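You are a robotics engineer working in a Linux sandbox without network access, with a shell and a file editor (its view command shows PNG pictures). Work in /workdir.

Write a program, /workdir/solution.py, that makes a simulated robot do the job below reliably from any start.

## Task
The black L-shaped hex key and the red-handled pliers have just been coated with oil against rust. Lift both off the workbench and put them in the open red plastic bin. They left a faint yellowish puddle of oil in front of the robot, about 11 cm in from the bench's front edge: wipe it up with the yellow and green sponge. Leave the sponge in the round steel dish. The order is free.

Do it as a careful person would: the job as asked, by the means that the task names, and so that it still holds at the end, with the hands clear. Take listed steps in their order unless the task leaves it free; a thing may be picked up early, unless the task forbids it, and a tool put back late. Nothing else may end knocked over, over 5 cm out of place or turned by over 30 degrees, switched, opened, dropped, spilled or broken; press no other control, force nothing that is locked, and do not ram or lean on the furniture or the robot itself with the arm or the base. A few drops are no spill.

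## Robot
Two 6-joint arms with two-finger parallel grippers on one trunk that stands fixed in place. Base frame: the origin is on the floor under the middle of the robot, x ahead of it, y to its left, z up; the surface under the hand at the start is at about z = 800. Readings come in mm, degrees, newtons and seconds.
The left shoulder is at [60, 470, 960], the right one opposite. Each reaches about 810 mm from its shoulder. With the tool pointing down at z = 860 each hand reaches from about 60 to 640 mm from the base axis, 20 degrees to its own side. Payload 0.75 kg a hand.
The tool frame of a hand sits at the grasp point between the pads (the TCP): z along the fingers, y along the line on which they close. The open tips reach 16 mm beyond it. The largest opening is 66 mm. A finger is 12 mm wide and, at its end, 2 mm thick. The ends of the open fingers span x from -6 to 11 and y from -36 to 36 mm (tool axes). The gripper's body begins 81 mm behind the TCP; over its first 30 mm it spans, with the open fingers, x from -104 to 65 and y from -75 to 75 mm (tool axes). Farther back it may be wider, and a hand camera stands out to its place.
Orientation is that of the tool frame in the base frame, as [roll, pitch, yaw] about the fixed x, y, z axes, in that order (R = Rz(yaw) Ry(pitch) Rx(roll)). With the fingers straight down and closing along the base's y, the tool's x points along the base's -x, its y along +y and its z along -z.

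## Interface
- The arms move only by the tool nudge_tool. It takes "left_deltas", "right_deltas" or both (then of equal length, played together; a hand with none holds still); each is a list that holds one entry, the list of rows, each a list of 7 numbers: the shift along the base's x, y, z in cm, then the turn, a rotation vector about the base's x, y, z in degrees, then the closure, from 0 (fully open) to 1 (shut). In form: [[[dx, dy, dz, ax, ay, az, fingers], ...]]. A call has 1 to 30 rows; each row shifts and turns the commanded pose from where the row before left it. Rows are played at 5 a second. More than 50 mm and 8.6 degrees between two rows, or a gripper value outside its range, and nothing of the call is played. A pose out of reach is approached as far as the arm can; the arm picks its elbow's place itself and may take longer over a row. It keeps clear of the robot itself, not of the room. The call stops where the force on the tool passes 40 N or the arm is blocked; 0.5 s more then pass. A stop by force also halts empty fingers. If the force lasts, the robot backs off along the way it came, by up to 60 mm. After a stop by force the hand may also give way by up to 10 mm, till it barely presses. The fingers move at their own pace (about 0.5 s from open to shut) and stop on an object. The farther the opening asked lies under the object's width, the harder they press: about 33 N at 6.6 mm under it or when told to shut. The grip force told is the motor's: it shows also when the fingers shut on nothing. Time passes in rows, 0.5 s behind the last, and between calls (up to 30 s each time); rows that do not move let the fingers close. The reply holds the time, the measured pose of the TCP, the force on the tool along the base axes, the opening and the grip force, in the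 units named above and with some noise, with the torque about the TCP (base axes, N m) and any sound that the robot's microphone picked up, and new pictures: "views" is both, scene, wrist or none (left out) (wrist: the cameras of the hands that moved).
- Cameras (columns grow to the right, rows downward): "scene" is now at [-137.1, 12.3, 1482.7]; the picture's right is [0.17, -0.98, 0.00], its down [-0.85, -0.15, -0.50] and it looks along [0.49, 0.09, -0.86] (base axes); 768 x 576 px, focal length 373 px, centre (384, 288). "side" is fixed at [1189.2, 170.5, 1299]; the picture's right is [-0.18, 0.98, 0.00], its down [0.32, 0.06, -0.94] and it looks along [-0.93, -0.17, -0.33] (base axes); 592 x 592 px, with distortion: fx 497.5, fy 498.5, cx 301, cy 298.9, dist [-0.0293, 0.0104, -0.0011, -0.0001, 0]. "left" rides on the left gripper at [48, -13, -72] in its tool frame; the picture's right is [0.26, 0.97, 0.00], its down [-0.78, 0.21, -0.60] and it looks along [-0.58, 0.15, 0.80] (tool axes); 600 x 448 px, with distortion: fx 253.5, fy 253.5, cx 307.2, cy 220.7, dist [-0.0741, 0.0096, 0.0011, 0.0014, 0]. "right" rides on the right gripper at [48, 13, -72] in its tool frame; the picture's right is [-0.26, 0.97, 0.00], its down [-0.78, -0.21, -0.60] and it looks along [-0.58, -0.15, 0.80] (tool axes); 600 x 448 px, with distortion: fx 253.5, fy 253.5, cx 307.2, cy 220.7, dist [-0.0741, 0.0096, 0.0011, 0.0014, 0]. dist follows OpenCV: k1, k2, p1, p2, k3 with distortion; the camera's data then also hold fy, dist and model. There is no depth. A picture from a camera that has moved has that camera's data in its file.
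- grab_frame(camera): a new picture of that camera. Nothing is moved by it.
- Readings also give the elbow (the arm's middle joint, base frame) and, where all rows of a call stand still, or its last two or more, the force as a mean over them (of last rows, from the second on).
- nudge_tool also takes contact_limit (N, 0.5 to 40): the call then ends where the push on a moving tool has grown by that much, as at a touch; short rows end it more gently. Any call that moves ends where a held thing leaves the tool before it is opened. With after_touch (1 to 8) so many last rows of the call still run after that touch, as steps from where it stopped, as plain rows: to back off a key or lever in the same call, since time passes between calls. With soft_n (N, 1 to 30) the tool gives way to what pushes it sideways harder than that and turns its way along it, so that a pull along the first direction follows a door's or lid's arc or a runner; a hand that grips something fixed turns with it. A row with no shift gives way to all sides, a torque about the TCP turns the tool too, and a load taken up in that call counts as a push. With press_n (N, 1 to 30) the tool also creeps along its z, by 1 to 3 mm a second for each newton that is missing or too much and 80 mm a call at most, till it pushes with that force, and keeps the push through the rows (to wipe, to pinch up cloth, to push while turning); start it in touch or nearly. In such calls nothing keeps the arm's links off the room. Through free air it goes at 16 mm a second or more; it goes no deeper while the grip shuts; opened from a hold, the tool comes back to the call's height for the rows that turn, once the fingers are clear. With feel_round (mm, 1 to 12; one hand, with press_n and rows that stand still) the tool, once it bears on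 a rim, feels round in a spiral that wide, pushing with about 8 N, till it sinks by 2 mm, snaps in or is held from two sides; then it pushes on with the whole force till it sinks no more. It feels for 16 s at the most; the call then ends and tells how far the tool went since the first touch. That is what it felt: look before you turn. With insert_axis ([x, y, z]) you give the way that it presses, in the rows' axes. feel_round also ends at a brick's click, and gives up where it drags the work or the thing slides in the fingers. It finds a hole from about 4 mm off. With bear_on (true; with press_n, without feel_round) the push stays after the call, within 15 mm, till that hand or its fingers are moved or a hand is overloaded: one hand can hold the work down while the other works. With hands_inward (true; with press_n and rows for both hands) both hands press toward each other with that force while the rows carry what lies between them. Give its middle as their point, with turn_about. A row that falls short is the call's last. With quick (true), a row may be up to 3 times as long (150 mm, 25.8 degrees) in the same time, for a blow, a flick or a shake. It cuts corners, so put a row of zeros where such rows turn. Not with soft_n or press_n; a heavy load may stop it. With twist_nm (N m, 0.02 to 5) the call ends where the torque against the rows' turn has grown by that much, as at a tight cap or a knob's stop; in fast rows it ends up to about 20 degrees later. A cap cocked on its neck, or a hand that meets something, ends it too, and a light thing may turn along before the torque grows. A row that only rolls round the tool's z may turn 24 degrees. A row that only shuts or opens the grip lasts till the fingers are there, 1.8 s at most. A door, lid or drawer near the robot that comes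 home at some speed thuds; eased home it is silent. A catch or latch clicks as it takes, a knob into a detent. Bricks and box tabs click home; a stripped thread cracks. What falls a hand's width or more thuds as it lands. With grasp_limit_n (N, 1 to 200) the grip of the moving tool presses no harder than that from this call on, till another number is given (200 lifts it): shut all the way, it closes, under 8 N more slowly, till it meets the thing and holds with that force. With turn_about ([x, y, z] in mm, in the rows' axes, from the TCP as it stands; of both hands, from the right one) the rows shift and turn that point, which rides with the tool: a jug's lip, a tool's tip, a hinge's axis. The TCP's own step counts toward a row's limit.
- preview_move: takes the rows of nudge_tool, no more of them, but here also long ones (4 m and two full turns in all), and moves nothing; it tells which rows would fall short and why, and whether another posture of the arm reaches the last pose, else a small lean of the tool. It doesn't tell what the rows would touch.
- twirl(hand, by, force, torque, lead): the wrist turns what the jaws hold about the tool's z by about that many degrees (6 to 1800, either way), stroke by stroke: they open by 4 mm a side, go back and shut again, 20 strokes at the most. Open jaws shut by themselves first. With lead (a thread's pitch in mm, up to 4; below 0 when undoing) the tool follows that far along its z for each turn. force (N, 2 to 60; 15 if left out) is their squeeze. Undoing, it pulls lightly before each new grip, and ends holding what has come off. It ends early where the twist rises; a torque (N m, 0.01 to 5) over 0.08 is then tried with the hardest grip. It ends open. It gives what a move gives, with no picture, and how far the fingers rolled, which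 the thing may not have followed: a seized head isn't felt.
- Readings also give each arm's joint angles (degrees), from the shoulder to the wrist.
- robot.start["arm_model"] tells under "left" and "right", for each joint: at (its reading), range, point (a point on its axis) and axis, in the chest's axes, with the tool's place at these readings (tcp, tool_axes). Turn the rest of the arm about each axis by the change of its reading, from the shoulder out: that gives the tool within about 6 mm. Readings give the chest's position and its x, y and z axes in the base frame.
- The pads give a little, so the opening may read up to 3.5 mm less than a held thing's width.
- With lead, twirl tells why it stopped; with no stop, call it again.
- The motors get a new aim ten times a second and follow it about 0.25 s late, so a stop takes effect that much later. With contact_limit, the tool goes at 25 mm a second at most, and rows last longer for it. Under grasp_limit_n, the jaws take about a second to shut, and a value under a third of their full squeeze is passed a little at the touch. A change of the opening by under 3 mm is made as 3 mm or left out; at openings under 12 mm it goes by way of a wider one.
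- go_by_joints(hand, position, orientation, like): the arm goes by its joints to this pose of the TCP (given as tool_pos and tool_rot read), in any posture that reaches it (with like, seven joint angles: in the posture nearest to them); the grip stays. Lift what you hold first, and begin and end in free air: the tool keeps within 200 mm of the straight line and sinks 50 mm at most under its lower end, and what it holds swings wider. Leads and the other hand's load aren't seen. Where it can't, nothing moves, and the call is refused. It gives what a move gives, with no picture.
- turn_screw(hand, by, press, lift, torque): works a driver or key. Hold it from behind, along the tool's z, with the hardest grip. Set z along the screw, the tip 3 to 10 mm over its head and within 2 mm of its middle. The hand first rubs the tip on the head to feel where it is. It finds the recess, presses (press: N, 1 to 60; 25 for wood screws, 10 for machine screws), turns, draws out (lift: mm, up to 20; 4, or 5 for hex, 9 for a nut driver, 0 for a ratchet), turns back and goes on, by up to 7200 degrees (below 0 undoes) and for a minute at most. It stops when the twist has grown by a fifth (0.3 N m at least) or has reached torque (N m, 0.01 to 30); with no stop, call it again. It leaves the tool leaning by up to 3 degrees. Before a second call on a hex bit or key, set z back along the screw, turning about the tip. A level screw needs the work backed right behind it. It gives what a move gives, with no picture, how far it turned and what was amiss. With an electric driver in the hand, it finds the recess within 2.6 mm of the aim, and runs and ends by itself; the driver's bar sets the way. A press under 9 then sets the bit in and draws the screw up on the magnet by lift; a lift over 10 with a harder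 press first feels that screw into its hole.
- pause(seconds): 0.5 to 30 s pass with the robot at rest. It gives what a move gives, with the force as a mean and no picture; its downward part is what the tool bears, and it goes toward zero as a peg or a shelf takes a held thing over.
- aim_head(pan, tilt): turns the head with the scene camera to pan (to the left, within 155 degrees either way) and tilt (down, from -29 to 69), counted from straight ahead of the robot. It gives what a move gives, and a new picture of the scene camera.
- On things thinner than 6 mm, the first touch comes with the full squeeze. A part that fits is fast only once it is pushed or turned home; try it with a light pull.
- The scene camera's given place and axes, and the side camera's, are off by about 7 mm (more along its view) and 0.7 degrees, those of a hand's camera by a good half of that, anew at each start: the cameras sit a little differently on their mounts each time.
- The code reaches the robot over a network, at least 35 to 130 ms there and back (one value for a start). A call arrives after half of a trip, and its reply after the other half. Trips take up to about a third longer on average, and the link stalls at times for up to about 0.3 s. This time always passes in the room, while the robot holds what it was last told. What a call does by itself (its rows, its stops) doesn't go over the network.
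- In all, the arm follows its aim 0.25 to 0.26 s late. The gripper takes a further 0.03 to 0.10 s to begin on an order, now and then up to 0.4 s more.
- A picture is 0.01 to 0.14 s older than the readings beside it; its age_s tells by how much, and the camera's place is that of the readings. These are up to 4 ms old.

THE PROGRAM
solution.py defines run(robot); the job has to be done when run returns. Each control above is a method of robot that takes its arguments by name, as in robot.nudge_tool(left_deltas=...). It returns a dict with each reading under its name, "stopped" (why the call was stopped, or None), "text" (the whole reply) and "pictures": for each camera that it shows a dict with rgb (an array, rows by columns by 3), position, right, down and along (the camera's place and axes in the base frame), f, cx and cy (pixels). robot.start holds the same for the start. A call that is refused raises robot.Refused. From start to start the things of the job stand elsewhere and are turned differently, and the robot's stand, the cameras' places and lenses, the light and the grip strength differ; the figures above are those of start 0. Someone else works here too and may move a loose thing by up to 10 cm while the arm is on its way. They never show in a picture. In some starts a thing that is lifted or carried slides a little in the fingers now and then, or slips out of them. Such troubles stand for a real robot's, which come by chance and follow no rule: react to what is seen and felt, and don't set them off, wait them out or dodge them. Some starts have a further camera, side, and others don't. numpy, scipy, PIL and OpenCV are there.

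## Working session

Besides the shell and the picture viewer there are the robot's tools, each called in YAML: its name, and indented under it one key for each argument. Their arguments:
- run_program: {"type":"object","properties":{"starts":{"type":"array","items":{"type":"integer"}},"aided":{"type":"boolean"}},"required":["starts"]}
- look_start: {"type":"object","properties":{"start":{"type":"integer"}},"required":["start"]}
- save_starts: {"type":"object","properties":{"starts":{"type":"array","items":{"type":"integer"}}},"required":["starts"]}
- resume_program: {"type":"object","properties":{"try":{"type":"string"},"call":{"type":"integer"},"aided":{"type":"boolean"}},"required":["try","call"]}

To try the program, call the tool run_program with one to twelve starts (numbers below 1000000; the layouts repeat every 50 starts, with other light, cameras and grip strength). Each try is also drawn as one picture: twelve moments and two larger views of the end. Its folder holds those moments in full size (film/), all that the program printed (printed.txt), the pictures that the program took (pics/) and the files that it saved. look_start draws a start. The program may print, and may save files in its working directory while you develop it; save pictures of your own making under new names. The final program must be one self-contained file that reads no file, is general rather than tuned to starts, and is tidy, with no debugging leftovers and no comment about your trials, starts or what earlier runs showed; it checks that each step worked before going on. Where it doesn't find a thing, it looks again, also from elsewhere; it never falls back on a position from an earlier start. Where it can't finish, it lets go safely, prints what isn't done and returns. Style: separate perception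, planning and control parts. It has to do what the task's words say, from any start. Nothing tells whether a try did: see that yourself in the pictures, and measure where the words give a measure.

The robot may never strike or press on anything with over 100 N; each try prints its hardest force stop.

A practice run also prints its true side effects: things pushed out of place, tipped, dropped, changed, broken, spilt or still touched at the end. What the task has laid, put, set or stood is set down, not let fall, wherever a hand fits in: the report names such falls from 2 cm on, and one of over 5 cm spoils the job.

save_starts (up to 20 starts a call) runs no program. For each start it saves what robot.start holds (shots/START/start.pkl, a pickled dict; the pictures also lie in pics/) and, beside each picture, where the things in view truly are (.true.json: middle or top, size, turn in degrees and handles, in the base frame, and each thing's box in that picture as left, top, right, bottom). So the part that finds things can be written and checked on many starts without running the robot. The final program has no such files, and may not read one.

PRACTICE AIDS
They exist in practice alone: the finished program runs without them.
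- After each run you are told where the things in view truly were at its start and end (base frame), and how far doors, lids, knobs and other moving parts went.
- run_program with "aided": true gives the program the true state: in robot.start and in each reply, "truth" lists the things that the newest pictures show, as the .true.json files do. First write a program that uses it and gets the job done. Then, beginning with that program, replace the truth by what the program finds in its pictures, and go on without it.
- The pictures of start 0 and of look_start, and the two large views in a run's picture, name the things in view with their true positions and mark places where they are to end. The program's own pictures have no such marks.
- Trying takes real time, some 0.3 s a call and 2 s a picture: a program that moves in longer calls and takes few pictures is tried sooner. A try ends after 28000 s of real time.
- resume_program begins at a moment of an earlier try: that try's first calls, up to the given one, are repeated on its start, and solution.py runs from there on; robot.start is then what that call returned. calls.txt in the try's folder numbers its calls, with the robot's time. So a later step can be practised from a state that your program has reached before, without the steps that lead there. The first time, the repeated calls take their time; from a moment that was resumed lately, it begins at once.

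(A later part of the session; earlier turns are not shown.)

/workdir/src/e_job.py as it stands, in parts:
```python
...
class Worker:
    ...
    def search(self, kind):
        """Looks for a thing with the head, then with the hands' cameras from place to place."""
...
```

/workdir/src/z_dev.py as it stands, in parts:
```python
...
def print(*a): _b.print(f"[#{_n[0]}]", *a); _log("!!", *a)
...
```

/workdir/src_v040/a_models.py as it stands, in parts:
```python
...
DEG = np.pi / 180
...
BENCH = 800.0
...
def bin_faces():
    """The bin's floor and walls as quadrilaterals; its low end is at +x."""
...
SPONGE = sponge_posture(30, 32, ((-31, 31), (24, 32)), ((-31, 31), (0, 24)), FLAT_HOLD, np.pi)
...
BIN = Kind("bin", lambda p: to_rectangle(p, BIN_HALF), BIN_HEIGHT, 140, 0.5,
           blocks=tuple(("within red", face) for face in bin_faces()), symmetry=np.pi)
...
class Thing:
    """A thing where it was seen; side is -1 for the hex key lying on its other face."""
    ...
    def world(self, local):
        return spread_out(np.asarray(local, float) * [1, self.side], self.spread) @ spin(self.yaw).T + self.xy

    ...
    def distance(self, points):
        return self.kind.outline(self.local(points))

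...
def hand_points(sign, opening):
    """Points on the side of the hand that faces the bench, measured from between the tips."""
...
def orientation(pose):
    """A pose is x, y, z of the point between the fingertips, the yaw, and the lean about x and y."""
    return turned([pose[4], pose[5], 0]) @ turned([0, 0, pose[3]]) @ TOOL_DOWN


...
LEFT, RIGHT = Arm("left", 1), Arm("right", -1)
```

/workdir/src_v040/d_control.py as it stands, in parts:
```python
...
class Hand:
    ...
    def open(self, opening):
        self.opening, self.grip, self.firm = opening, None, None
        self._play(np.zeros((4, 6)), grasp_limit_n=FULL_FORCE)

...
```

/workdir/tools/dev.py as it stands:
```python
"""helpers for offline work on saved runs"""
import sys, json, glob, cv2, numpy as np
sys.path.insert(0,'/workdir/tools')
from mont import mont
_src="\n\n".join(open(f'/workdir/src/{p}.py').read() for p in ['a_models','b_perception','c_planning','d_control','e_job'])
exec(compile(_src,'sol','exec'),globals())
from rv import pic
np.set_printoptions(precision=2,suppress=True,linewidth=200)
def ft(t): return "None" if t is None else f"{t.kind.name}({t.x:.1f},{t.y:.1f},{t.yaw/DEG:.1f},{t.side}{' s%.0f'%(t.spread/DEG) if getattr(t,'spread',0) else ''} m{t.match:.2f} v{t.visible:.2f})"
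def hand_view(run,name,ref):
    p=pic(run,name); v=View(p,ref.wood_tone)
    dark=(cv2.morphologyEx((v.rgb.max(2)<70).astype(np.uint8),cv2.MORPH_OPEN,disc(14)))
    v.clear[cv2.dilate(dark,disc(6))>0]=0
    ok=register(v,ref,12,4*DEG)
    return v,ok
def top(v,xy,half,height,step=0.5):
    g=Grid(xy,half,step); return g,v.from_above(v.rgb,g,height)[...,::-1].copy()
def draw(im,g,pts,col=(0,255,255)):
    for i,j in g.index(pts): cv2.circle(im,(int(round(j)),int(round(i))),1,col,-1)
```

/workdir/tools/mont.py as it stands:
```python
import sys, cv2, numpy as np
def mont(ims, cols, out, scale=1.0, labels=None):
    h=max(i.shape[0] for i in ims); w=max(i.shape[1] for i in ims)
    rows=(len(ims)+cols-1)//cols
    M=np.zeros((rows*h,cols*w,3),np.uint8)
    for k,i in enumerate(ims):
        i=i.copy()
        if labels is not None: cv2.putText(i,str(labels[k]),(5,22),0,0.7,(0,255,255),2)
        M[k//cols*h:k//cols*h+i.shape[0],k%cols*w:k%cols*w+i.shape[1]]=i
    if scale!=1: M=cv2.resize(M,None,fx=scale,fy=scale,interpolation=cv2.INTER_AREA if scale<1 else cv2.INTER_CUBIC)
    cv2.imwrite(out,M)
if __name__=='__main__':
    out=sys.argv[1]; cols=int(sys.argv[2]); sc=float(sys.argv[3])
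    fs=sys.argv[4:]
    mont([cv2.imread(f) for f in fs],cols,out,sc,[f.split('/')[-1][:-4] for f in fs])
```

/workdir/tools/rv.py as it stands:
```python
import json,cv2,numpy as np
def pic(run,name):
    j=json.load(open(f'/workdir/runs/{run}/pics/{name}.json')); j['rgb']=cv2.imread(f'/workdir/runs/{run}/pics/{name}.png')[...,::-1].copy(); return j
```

View /workdir/runs/045_start42/film.png

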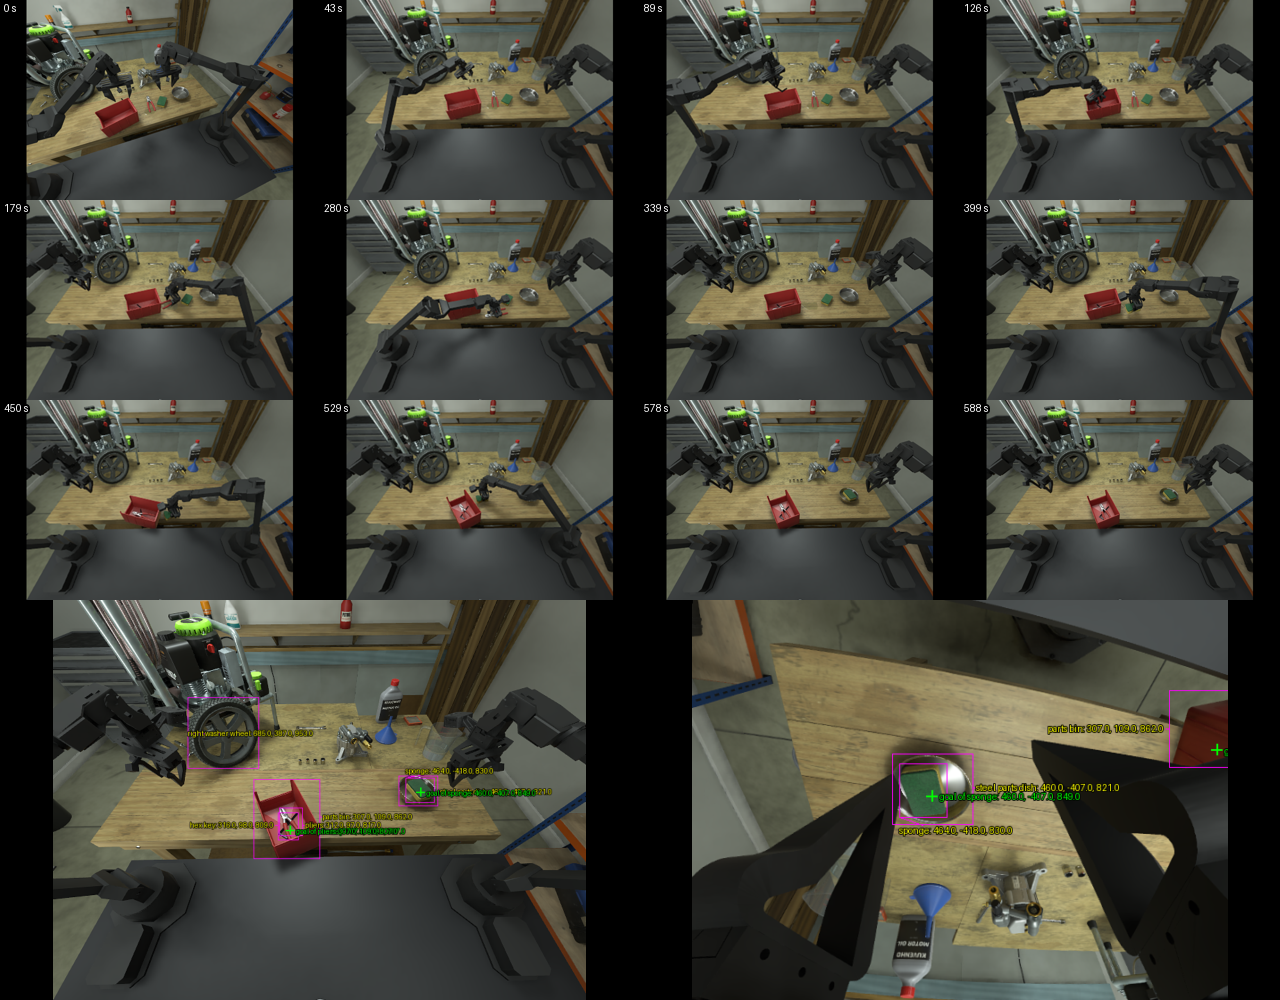

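```bash
cd /workdir; ls runs/045_start42/film runs/045_start42/pics | tr '\n' ' '; awk '/^WIPE/{f=1} f' runs/045_start42/log.txt | sed -n 39,135p | paste - - | sed -E "s/\{'press_n.*-1\]\}//; s/ +/ /g" | cut -c1-200; python - <<'P'
import sys,glob; sys.path.insert(0,'/workdir/tools')
from mont import mont
import cv2
fs=sorted(glob.glob('/workdir/runs/045_start42/film/*'))[7:10]
ims=[cv2.imread(f) for f in fs]; print(ims[0].shape)
h,w=ims[0].shape[:2]
mont([cv2.resize(i[int(h*.33):int(h*.68),int(w*.33):int(w*.72)],None,fx=2.2*768/w,fy=2.2*768/w,interpolation=cv2.INTER_CUBIC) for i in ims],3,'/workdir/view/m.png',1,[f[-8:-4] for f in fs])
P
```

```text
runs/045_start42/film: 00_0s.png 01_43s.png 02_89s.png 03_126s.png 04_179s.png 05_280s.png 06_339s.png 07_399s.png 08_450s.png 09_529s.png 10_578s.png 11_588s.png  runs/045_start42/pics: 277_scene.json 277_scene.png 278_scene.json 278_scene.png 279_left.json 279_left.png 280_right.json 280_right.png 281_scene.json 281_scene.png 282_scene.json 282_scene.png 283_scene.json 283_scene.png 284_scene.json 284_scene.png 285_scene.json 285_scene.png 287_scene.json 287_scene.png 288_right.json 288_right.png 293_right.json 293_right.png 298_right.json 298_right.png 305_right.json 305_right.png 308_right.json 308_right.png 321_scene.json 321_scene.png 322_right.json 322_right.png 328_scene.json 328_scene.png 418_scene.json 418_scene.png 420_scene.json 420_scene.png 421_right.json 421_right.png 426_scene.json 426_scene.png 440_right.json 440_right.png 442_right.json 442_right.png 443_right.json 443_right.png 446_scene.json 446_scene.png 447_scene.json 447_scene.png 448_scene.json 448_scene.png 450_right.json 450_right.png  goal [469.5 -47.3 807.6] [105. 7.7 2.1] err [-7.8 5.2 -1.7] [-0. 0.5 0.5]	 #56 t414 right 1 rows [ 7.7 -5.1 -0. ]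 -> w 49.7 g 5.5 F [-20.4, -14.1, 6.2] 
 goal [469.5 -47.3 805.9] [105. 7.7 2.1] err [-0.9 3.1 -0.5] [0.3 0.2 0.3]	 #57 t417 right 12 rows [-165. -47.4 -0. ] -> w 42.0 g 5.7 F [14.5, 12.2, 6.5] 
 goal [303.6 -91.8 805.4] [105. 7.7 2.1] err [17.2 -7.5 -1.3] [-1.6 -0.1 -1. ]	 #58 t418 right 2 rows [-17. 7.5 0. ] -> w 42.0 g 4.8 F [14.0, 1.8, 8.3] 
 goal [303.6 -91.8 804.1] [105. 7.7 2.1] err [ 7.2 -5.5 0. ] [ 0.3 -0.2 -0.8]	 #59 t419 right 2 rows [ 1.8 -27. 0. ] -> w 42.7 g 7.4 F [9.2, 15.8, 6.8] 
 goal [ 312.3 -124.3 804.1] [105. 7.7 2.1] err [-14.9 12.6 -0.1] [1.5 0.3 0.7]	 #60 t420 right 2 rows [ 14.8 -12.4 -0. ] -> w 42.0 g 5.5 F [-3.1, 12.8, 8.9] 
 goal [ 312.3 -124.3 804. ] [105. 7.7 2.1] err [-9.5 5.5 -0.7] [0.6 0.3 0.8]	 #61 t423 right 12 rows [175.2 39. -0. ] -> w 38.9 g 8.5 F [-19.2, -12.8, 6.7] 
 goal [478.2 -79.8 803.3] [105. 7.7 2.1] err [ 0.5 -8. -0.2] [-0.9 -0.7 0.2]	 #62 t424 right 1 rows [-0.6 7.8 0. ] -> w 39.1 g 8.5 F [-19.6, -15.7, 8.0] 
 goal [478.2 -79.8 803.1] [105. 7.7 2.1] err [ 4.7 -5.1 -0.1] [-0.6 -0.4 -0.1]	 #63 t427 right 12 rows [-170.6 -39.4 0. ] -> w 38.4 g 5.3 F [14.5, 9.1, 3.3] 
 goal [ 312.3 -124.3 803. ] [105. 7.7 2.1] err [13.4 -1.3 0.9] [ 0. 0.2 -1.2]	 #64 t428 right 1 rows [-13. 1.4 0. ] -> w 38.6 g 7.1 F [15.2, 5.8, 4.6] 
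 goal [ 312.3 -124.3 803.9] [105. 7.7 2.1] err [ 2.6 -0.9 -0. ] [ 0.2 0.1 -0.4]	 #65 t429 right 3 rows [ 6.2 -31.5 0. ] -> w 38.9 g 7.7 F [6.9, 15.0, 7.3] 
 goal [ 321. -156.8 803.9] [105. 7.7 2.1] err [-14.2 12.1 -0.4] [1. 0.4 0.8]	 #66 t430 right 2 rows [ 14. -11.9 -0. ] -> w 38.6 g 7.1 F [-0.4, 11.6, 6.4] 
 goal [ 321. -156.8 803.5] [105. 7.7 2.1] err [-6.6 2.9 -0.5] [0.6 0.3 0.7]	 #67 t433 right 12 rows [172.3 41.7 -0. ] -> w 35.5 g 9.1 F [-19.3, -11.7, 6.8] 
 goal [ 486.9 -112.3 803. ] [105. 7.7 2.1] err [ 2.5 -8.6 0. ] [-1.4 -0.7 0.3]	 #68 t434 right 1 rows [-2.7 8.4 0. ] -> w 35.8 g 9.5 F [-15.7, -13.0, 7.1] 
 goal [ 486.9 -112.3 803. ] [105. 7.7 2.1] err [ 4.8 -6.6 0.1] [-0.7 -0.6 -0. ]	 #69 t437 right 12 rows [-170.8 -38. 0. ] -> w 35.0 g 7.6 F [16.2, 7.3, 4.2] 
 goal [ 321. -156.8 803.1] [105. 7.7 2.1] err [9.1 1.5 0.4] [ 0.3 -0.1 -0.9]	 #70 t438 right 1 rows [-8.8 -1.5 0. ] -> w 35.0 g 7.4 F [15.5, 8.2, 5.2] 
 goal [ 321. -156.8 803.5] [105. 7.7 2.1] err [ 1.4 0.2 -0. ] [ 0. 0.2 -0.3]	 #71 t440 right 6 rows [-23. 81. -0.] -> w 35.5 g 8.8 F [-6.7, -14.0, 3.5] 
 goal [299.3 -75.7 803.5] [105. 7.7 2.1] err [-5.8 -3.8 1.1] [ 0.3 -0.2 0.2]	 #72 t441 right 1 rows [5.8 3.8 0. ] -> w 35.5 g 8.7 F [-8.4, -12.8, 5.4] 
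 goal [299.3 -75.7 804.6] [105. 7.7 2.1] err [-3.2 1.4 -0.6] [-0.1 -0.2 0.5]	 #73 t444 right 12 rows [161.4 41. 0. ] -> w 37.7 g 8.7 F [-20.6, -17.2, 6.1] 
 goal [457.6 -33.3 804. ] [105. 7.7 2.1] err [-6.2 7.8 -0.2] [0.6 0.6 0.6]	 #74 t445 right 1 rows [ 6. -7.6 -0. ] -> w 37.9 g 9.6 F [8.9, 17.9, 11.5] 
 goal [457.6 -33.3 803.8] [105. 7.7 2.1] err [-5.8 7.6 -0.1] [0.3 0.6 0.5]	 #75 t448 right 11 rows [-152.7 -49.8 -0. ] -> w 37.4 g 8.4 F [11.4, 12.5, 7.9] 
 goal [299.3 -75.7 803.7] [105. 7.7 2.1] err [19.3 -9.4 1. ] [-2.3 0.2 -1.5]	 #76 t449 right 2 rows [-19. 9.5 0. ] -> w 37.2 g 6.9 F [8.5, 0.7, 5.4] 
 goal [299.3 -75.7 804.7] [105. 7.7 2.1] err [ 5.5 -4.5 -0.6] [ 0.3 -0.1 -0.7]	 #77 t450 right 1 rows [ -1. -11.6 0. ] -> w 37.2 g 7.4 F [10.5, 16.9, 7.7] 
 goal [303.6 -91.8 804.1] [105. 7.7 2.1] err [-8.5 8.3 -0.3] [1.6 0.1 0.3]	 #78 t451 right 1 rows [ 8.5 -8.2 -0. ] -> w 37.4 g 8.3 F [4.8, 17.8, 7.2] 
 goal [303.6 -91.8 803.8] [105. 7.7 2.1] err [-8.3 4.1 -0.2] [0.4 0.2 0.7]	 #79 t454 right 12 rows [174.1 40.4 -0. ] -> w 36.0 g 6.5 F [-22.6, -15.1, 7.7] 
 goal [469.5 -47.3 803.6] [105. 7.7 2.1] err [-3.7 -4.8 -0.2] [-0.3 -0.8 0.7]	 #80 t454 right 1 rows [3.5 4.6 0. ] -> w 36.7 g 9.9 F [-20.0, -17.4, 8.7] 
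 goal [469.5 -47.3 803.4] [105. 7.7 2.1] err [ 1.5 -2.6 -0.3] [-0.2 -0.5 -0. ]	 #81 t458 right 12 rows [-167.4 -42. 0. ] -> w 35.8 g 6.6 F [15.1, 10.7, 4.9] 
 goal [303.6 -91.8 803.1] [105. 7.7 2.1] err [16.3 -3.9 0.9] [-0.5 0.2 -1.1]	 #82 t459 right 2 rows [-16. 4. 0.] -> w 35.8 g 6.0 F [14.2, 2.6, 6.9] 
 goal [303.6 -91.8 804. ] [105. 7.7 2.1] err [ 5.8 -3.1 0. ] [ 0.1 0.1 -1. ]	 #83 t460 right 2 rows [ 3.2 -29.4 0. ] -> w 36.5 g 10.1 F [7.4, 16.3, 7.4] 
 goal [ 312.3 -124.3 804. ] [105. 7.7 2.1] err [-16.2 12.3 -0.1] [1.1 0.4 0.9]	 #84 t461 right 2 rows [ 16. -12.1 -0. ] -> w 36.0 g 7.8 F [-1.4, 13.1, 10.9] 
 goal [ 312.3 -124.3 803.9] [105. 7.7 2.1] err [-9.4 4.8 -0.7] [0.6 0.6 1. ]	 #85 t464 right 12 rows [175.1 39.8 -0. ] -> w 37.2 g 7.1 F [-20.8, -12.8, 7.7] 
 goal [478.2 -79.8 803.2] [105. 7.7 2.1] err [ 3.1 -7.7 -0.1] [-0.9 -0.8 0.2]	 #86 t465 right 1 rows [-3.2 7.5 0. ] -> w 38.4 g 8.8 F [-11.8, -9.8, 8.5] 
 goal [478.2 -79.8 803.1] [105. 7.7 2.1] err [ 4. -7.1 -0.1] [-0.5 -0.6 0. ]	 #87 t468 right 12 rows [-169.9 -37.5 0. ] -> w 37.7 g 4.7 F [15.1, 9.9, 4.6] 
 goal [ 312.3 -124.3 803. ] [105. 7.7 2.1] err [11. 0.6 0.9] [-0.1 0.1 -1.2]	 #88 t469 right 1 rows [-10.7 -0.5 0. ] -> w 37.9 g 6.8 F [12.9, 8.4, 2.4] 
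 goal [ 312.3 -124.3 803.9] [105. 7.7 2.1] err [ 0.7 -0.2 -0.3] [ 0. 0.1 -0.3]	 #89 t470 right 3 rows [ 8.1 -32.2 0. ] -> w 38.2 g 8.0 F [5.7, 15.5, 6.2] 
 goal [ 321. -156.8 803.6] [105. 7.7 2.1] err [-12. 11.4 -0. ] [0.9 0.7 0.9]	 #90 t472 right 2 rows [ 11.8 -11.1 -0. ] -> w 38.4 g 8.3 F [-2.1, 11.0, 8.7] 
 goal [ 321. -156.8 803.6] [105. 7.7 2.1] err [-3.5 1.9 -0.4] [-0.1 0.4 0.5]	 #91 t475 right 12 rows [169.2 42.7 -0. ] -> w 38.2 g 6.5 F [-19.5, -11.3, 6.3] 
 goal [ 486.9 -112.3 803.2] [105. 7.7 2.1] err [-0.7 -6.7 -0.4] [-0.3 -0.8 0.3]	 #92 t476 right 1 rows [0.6 6.5 0. ] -> w 39.6 g 8.6 F [-15.6, -11.8, 9.5] 
 goal [ 486.9 -112.3 802.8] [105. 7.7 2.1] err [ 2.3 -5. 0.3] [-0.2 -0.4 -0.1]	 #93 t479 right 12 rows [-168.2 -39.5 0. ] -> w 38.6 g 6.3 F [15.0, 8.4, 4.8] 
 goal [ 321. -156.8 803.1] [105. 7.7 2.1] err [12.3 -0.4 0.6] [-0.3 0.1 -1.1]	 #94 t480 right 1 rows [-12. 0.5 0. ] -> w 38.9 g 6.6 F [14.9, 7.0, 4.1] 
 goal [ 321. -156.8 803.7] [105. 7.7 2.1] err [ 1.1 -0.5 -0.3] [-0.2 0.2 -0.3]	 #95 t482 right 6 rows [-22.7 81.7 -0. ] -> w 39.4 g 7.4 F [-4.9, -13.3, 4.3] 
 goal [299.3 -75.7 803.4] [105. 7.7 2.1] err [-5.7 -2.6 0.6] [ 0.2 -0.2 0.2]	 #96 t483 right 1 rows [5.7 2.6 0. ] -> w 39.4 g 7.7 F [-9.0, -13.7, 6.0] 
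 goal [299.3 -75.7 804. ] [105. 7.7 2.1] err [-3.8 1.9 -0.1] [ 0.4 -0.2 0.4]	 #97 t486 right 12 rows [162. 40.5 0. ] -> w 39.6 g 8.2 F [-20.9, -18.2, 6.9] 
 goal [457.6 -33.3 803.9] [105. 7.7 2.1] err [-8.3 7.7 -0.2] [0.1 0.4 0.6]	 #98 t487 right 1 rows [ 8.1 -7.6 -0. ] -> w 39.4 g 7.6 F [-9.8, -4.4, 8.6] 
 goal [457.6 -33.3 803.7] [105. 7.7 2.1] err [-3.1 5. -0.2] [0.2 0.6 0.5]	 #99 t490 right 11 rows [-155.4 -47.2 -0. ] -> w 38.6 g 7.6 F [21.2, 2.5, 7.5] 
 goal [299.3 -75.7 803.5] [105. 7.7 2.1] err [ 33.7 -16.8 4.1] [-7.1 0.4 -1.5]	 #100 t491 right 3 rows [-33.7 16.9 -0. ] -> w 38.6 g 7.7 F [33.5, -11.1, 6.5] 
 goal [299.3 -75.7 807.6] [105. 7.7 2.1] err [ 29.2 -15.9 1. ] [-5.7 0.6 -1. ]	 #101 t492 right 2 rows [-25. -0.1 -0. ] -> w 38.6 g 7.4 F [-6.5, -8.2, 2.2] STOP stopped in row 2 (right hand): the forc
 #102 t494 right 6 rows [0. 0. 0.] -> w 38.6 g 7.4 F [-6.3, -7.1, 1.2] 	 goal [303.6 -91.8 808.6] [105. 7.7 2.1] err [19.7 -3.1 2.8] [-4.3 0.4 -0.9]
 #103 t495 right 2 rows [-19.7 3.2 -0. ] -> w 38.6 g 7.7 F [7.8, 7.6, 1.0] 	 goal [303.6 -91.8 811.4] [105. 7.7 2.1] err [ 6.6 -0. -4.5] [-0.5 0.2 -0.2]
 #104 t498 right 12 rows [159.3 44.5 -0. ] -> w 41.8 g 7.6 F [-21.6, -15.5, 7.5] 	
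(400, 640, 3)
```

View /workdir/view/m.png

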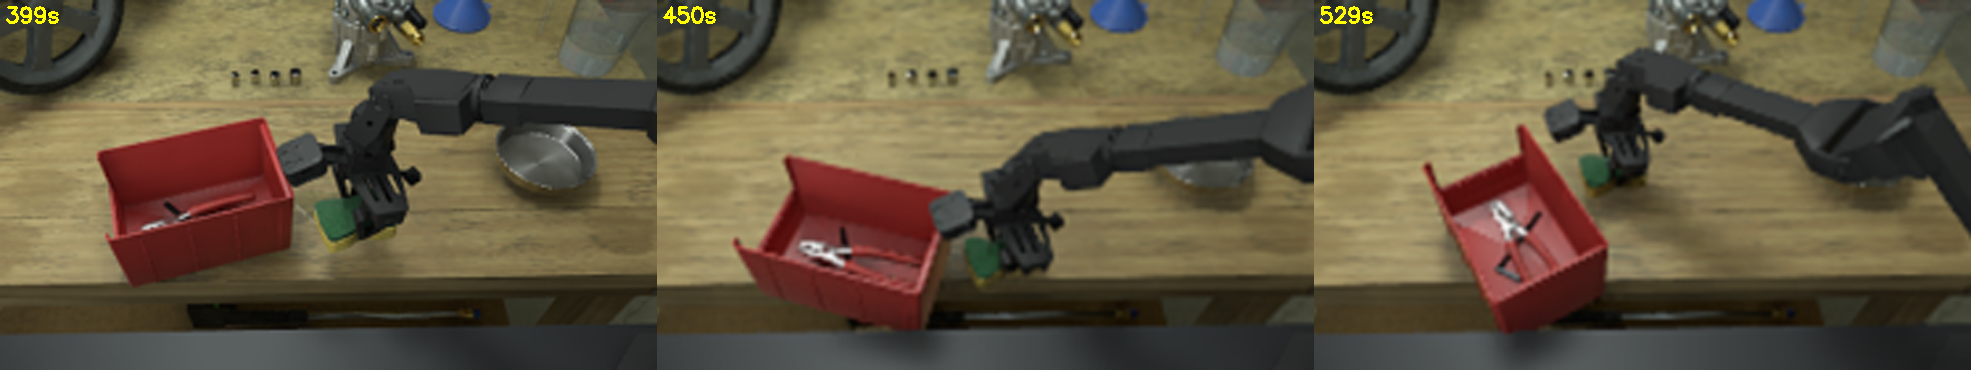

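```bash
cd /workdir; cat > tools/t_wipes.py <<'P'
import sys,os,re; sys.path.insert(0,'tools')
from dev import *
from scipy.spatial import cKDTree
def binpts(b):
    P=[]
    for f in bin_faces()[1:]:
        u,v=np.meshgrid(np.linspace(0,1,60),np.linspace(0,1,40))
        u,v=u.reshape(-1,1),v.reshape(-1,1)
        P.append((f[0]*(1-u)+f[1]*u)*(1-v)+(f[3]*(1-u)+f[2]*u)*v)
    P=np.vstack(P); return np.c_[b.world(P[:,:2]),BENCH+P[:,2]]
rows=[]
for f in sorted(glob.glob('runs/0[2-9]*/log.txt')):
    if int(f[5:8])<int(sys.argv[1]): continue
    L=open(f).read().splitlines()
    bins=[(i,[float(x) for x in re.search(r'-> bin\(([-\d.]+),([-\d.]+),([-\d.]+)',l).groups()]) for i,l in enumerate(L) if re.search(r'-> bin\(',l)]
    for i,l in enumerate(L):
        if not l.startswith('WIPE'): continue
        m=re.match(r'WIPE (\w+) cost ([\d.]+) \[(.*?)\] \[(.*?)\] (.*)',l)
        arm=LEFT if m[1]=='left' else RIGHT; p=np.array(m[3].split(),float); a=np.array(m[4].split(),float)*DEG; ends=np.array(eval(m[5]))
        j=next((k for k in range(i+1,len(L)) if 'press_n' in L[k] or L[k].startswith(('!!','WIPE','PUT','TAKE'))),None)
        if j is None or 'press_n' not in L[j]: continue
        b0=[b for k,b in bins if k<j]; b1=[b for k,b in bins if k>j]
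        if not b0 or not b1: continue
        b0,b1=b0[-1],b1[0]
        B=Thing(BIN,b0[0],b0[1],b0[2]*DEG); tree=cKDTree(binpts(B))
        R=orientation(np.r_[p,a]); H=hand_points(arm.sign,50)@R.T
        best=(999,None); sp=999
        for s,e in ends:
            for q in np.linspace(s,e,20):
                d,k=tree.query(H+np.r_[q,p[2]-6],distance_upper_bound=60)
                if d.min()<best[0]: best=(d.min(),hand_points(arm.sign,50)[d.argmin()],(H+np.r_[q,p[2]-6])[d.argmin()]-tree.data[k[d.argmin()]])
                sp=min(sp,B.distance(Thing(SPONGE,*q,a[0]).world(SPONGE.footprint)).min())
        mv=np.hypot(b1[0]-b0[0],b1[1]-b0[1]); tr=abs((b1[2]-b0[2]+90)%180-90)
        rows.append((min(best[0],sp),f'{f[5:-8]:14s} cost {m[2]:>5} hand {best[0]:5.1f} {best[1]} {best[2] if best[1] is not None else ""} sponge {sp:5.1f} bin moved {mv:.1f} turned {tr:.1f}'))
for c,s in sorted(rows):
    if c<45: print(s)
print(len(rows))
P
python tools/t_wipes.py 20
```

```text
045_start42    cost   7.2 hand   4.4 [-111.  -23. -112.] [-0.97  0.42  4.31] sponge  10.6 bin moved 49.9 turned 81.7
044_start253   cost   7.2 hand   4.6 [-111.   23. -112.] [-1.39  0.1   4.36] sponge  16.7 bin moved 0.8 turned 0.1
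038_start253   cost   4.6 hand  16.4 [-111.   23. -112.] [ 0.62  1.12 16.32] sponge  14.5 bin moved 1.1 turned 0.0
021_start3     cost   4.8 hand  16.3 [-111.   23. -112.] [ 0.04 -0.65 16.26] sponge  30.5 bin moved 0.4 turned 0.1
033_start153   cost   4.9 hand  16.3 [-111.   23. -112.] [-0.   -0.88 16.26] sponge  28.6 bin moved 0.5 turned 0.2
032_start53    cost   4.9 hand  16.3 [-111.   23. -112.] [ 0.04 -1.57 16.26] sponge  31.3 bin moved 0.4 turned 0.4
024_start6     cost   0.1 hand  16.4 [-111.   23. -112.] [-0.8   1.84 16.23] sponge  23.5 bin moved 0.3 turned 0.0
029_start17    cost   2.8 hand  16.4 [-111.   23. -112.] [-0.34 -1.59 16.3 ] sponge  22.2 bin moved 0.6 turned 0.2
031_start54    cost   0.0 hand  16.4 [-111.   23. -112.] [ 1.1   0.96 16.32] sponge  23.8 bin moved 0.8 turned 0.0
033_start103   cost   5.0 hand  16.4 [-111.  -23. -112.] [-1.97 -1.22 16.26] sponge  27.1 bin moved 1.2 turned 0.4
020_start3     cost   5.2 hand  16.6 [-111.   23. -112.] [-0.11 -3.32 16.26] sponge  33.1 bin moved 0.9 turned 0.1
020_start3     cost   5.2 hand  16.6 [-111.   23. -112.] [-0.02 -3.52 16.26] sponge  33.3 bin moved 0.2 turned 0.0
020_start3     cost   5.2 hand  16.6 [-111.   23. -112.] [-0.02 -3.52 16.26] sponge  33.3 bin moved 0.3 turned 0.0
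020_start3     cost   5.2 hand  16.7 [-111.   23. -112.] [-0.02 -3.75 16.26] sponge  33.6 bin moved 0.4 turned 0.1
020_start3     cost   5.2 hand  16.7 [-111.   23. -112.] [-0.02 -3.85 16.26] sponge  33.7 bin moved 0.2 turned 0.1
020_start3     cost   5.2 hand  16.7 [-111.   23. -112.] [-0.02 -3.85 16.26] sponge  33.7 bin moved 0.3 turned 0.1
020_start3     cost   5.2 hand  16.8 [-111.   23. -112.] [-0.03 -4.07 16.26] sponge  33.9 bin moved 0.6 turned 0.2
020_start3     cost   5.2 hand  16.8 [-111.   23. -112.] [-0.02 -4.1  16.26] sponge  33.9 bin moved 0.3 turned 0.2
020_start3     cost   5.2 hand  16.8 [-111.   23. -112.] [-0.02 -4.1  16.26] sponge  33.9 bin moved 0.3 turned 0.2
020_start3     cost   5.2 hand  16.8 [-111.   23. -112.] [-0.02 -4.1  16.26] sponge  33.9 bin moved 0.9 turned 0.2
020_start3     cost   5.2 hand  16.8 [-111.   23. -112.] [ 0.07 -4.1  16.26] sponge  33.9 bin moved 0.6 turned 0.3
020_start3     cost   5.2 hand  16.8 [-111.   23. -112.] [ 0.07 -4.2  16.26] sponge  34.0 bin moved 0.2 turned 0.2
020_start3     cost   5.2 hand  16.8 [-111.   23. -112.] [ 0.07 -4.2  16.26] sponge  34.0 bin moved 0.2 turned 0.2
020_start3     cost   5.2 hand  16.8 [-111.   23. -112.] [ 0.07 -4.2  16.26] sponge  34.0 bin moved 0.6 turned 0.2
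035_start203   cost  38.0 hand  18.2 [ 61.   2. -87.] [  0.02 -18.16   0.08] sponge  33.1 bin moved 0.1 turned 0.1
044_start42    cost   0.5 hand  18.9 [-111.   23. -112.] [ 1.82 -9.45 16.32] sponge  28.4 bin moved 0.2 turned 0.0
032_start62    cost   8.0 hand  19.2 [ -24.15  -68.92 -117.  ] [18.26 -6.1  -0.11] sponge  55.5 bin moved 0.1 turned 0.1
031_start60    cost   5.4 hand  20.5 [-111.   23. -112.] [12.2  -2.25 16.32] sponge  19.7 bin moved 0.5 turned 0.2
036_start203   cost   5.6 hand  22.2 [-111.   23. -112.] [ -0.08 -15.03  16.32] sponge  21.1 bin moved 0.9 turned 0.1
031_start67    cost   0.1 hand  21.8 [-111.   23. -112.] [ -8.9  -11.43  16.32] sponge  43.8 bin moved 0.1 turned 0.0
038_start104   cost   0.6 hand  24.9 [-22.  76. -93.] [-10.3  -22.69  -1.19] sponge  46.8 bin moved 0.9 turned 0.3
038_start117   cost   0.1 hand  27.1 [-111.   23. -112.] [  6.02 -26.09   4.46] sponge  44.5 bin moved 0.3 turned 0.0
028_start13    cost   0.4 hand  27.2 [ -22.     76.   -100.08] [ -0.27 -27.19   0.  ] sponge  68.2 bin moved 0.1 turned 0.1
036_start127   cost   0.0 hand  27.6 [-111.   23. -112.] [20.52 -8.58 16.32] sponge  32.6 bin moved 1.0 turned 0.3
032_start56    cost   0.1 hand  27.7 [-112.71   23.   -115.71] [-13.13 -22.93   8.38] sponge  73.8 bin moved 0.2 turned 0.2
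024_start7     cost   0.1 hand  28.6 [ -89.82   23.   -121.41] [ 21.27 -19.16  -0.59] sponge  49.6 bin moved 0.7 turned 0.3
038_start106   cost   0.1 hand  29.0 [-112.71   23.   -115.71] [-13.05 -24.48   8.38] sponge  74.9 bin moved 0.8 turned 0.2
030_start27    cost   0.6 hand  29.3 [-112.71   23.   -115.71] [-10.28 -26.21   8.24] sponge  53.7 bin moved 0.2 turned 0.1
032_start57    cost   0.1 hand  31.3 [ -89.82   23.   -121.41] [ 23.75 -20.35  -0.59] sponge  50.2 bin moved 0.4 turned 0.1
039_start107   cost   0.1 hand  31.3 [ -89.82   23.   -121.41] [ 19.77 -24.29  -0.59] sponge  55.0 bin moved 1.1 turned 0.6
029_start21    cost   0.3 hand  32.0 [-111.   23. -112.] [  6.05 -31.05   4.46] sponge  58.1 bin moved 0.0 turned 0.0
021_start12    cost   8.1 hand  34.1 [ -25.23  -65.38 -117.  ] [33.37 -6.89  0.58] sponge  53.9 bin moved 0.1 turned 0.1
029_start18    cost   0.1 hand  34.3 [-123.   23. -138.] [ -6.32 -29.62  16.  ] sponge 102.9 bin moved 0.2 turned 0.0
028_start14    cost   0.2 hand  35.3 [-112.71   23.   -115.71] [ -1.49 -34.28   8.23] sponge  76.8 bin moved 0.0 turned 0.1
035_start101   cost   0.4 hand  39.7 [-112.71   23.   -115.71] [  9.91 -37.59   8.23] sponge  78.2 bin moved 0.1 turned 0.0
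030_start1     cost   0.2 hand  41.2 [-112.71   23.   -115.71] [  9.97 -39.13   8.23] sponge  79.7 bin moved 0.1 turned 0.1
030_start29    cost   0.7 hand  42.6 [-111.   23. -112.] [-20.92 -33.39  16.23] sponge  68.5 bin moved 0.2 turned 0.1
031_start58    cost   0.1 hand  43.0 [-112.71   23.   -115.71] [ -2.96 -42.11   8.23] sponge  88.6 bin moved 0.3 turned 0.1
039_start158   cost   0.5 hand  43.3 [-112.71   23.   -115.71] [ -3.44 -42.35   8.23] sponge  89.0 bin moved 0.3 turned 0.1
91
```

```bash
cd /workdir && ls && ls src tools && wc -l src/* && cat build.sh
```

```text
build.sh
pics
runs
shots
solution.py
solution_v040.py
src
src_v006
src_v009
src_v010
src_v018
src_v021
src_v028
src_v033
src_v037
src_v040
start0
tools
view
src:
a_models.py
b_perception.py
c_planning.py
d_control.py
e_job.py
z_cal.py
z_carry.py
z_clean.py
z_dev.py
z_entry.py
z_grip.py
z_hang.py
z_peek.py
z_slip.py
z_smear.py
z_sponge.py

tools:
brief.sh
dev.py
entries.py
geo.py
hp.py
kin.py
lg.sh
lifts.py
mont.py
oilcheck.py
reg.py
rv.py
sinkstat.py
sub.py
t1.py
t2.py
t3.py
t_bias.py
t_bias2.py
t_bin.py
t_cal.py
t_carry.py
t_choice.py
t_clutter.py
t_dent.py
t_dent2.py
t_dent3.py
t_false.py
t_find.py
t_force.py
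t_hand.py
t_hang.py
t_inbin.py
t_key.py
t_mask.py
t_mc.py
t_moves.py
t_oil.py
t_oil2.py
t_oil3.py
t_oil4.py
t_oil5.py
t_oil6.py
t_oil7.py
t_plan.py
t_reg.py
t_reg2.py
t_roll.py
t_shape.py
t_solid.py
t_tip.py
t_tip2.py
t_touch.py
t_wipes.py
  375 src/a_models.py
  519 src/b_perception.py
  307 src/c_planning.py
  207 src/d_control.py
  420 src/e_job.py
   10 src/z_cal.py
   22 src/z_carry.py
    9 src/z_clean.py
   77 src/z_dev.py
   22 src/z_entry.py
   20 src/z_grip.py
   14 src/z_hang.py
   11 src/z_peek.py
   17 src/z_slip.py
   24 src/z_smear.py
   28 src/z_sponge.py
 2082 total
#!/bin/bash
# build.sh [extra files]: concatenates the parts into solution.py
cd /workdir
python3 - "$@" <<'P'
import sys
parts=['a_models','b_perception','c_planning','d_control','e_job']
s="\n\n\n".join(open(f'src/{p}.py').read().strip('\n') for p in parts)+"\n"
for f in sys.argv[1:]: s+=open(f'src/{f}.py').read()
open('solution.py','w').write(s)
compile(s,'solution.py','exec')
P
```

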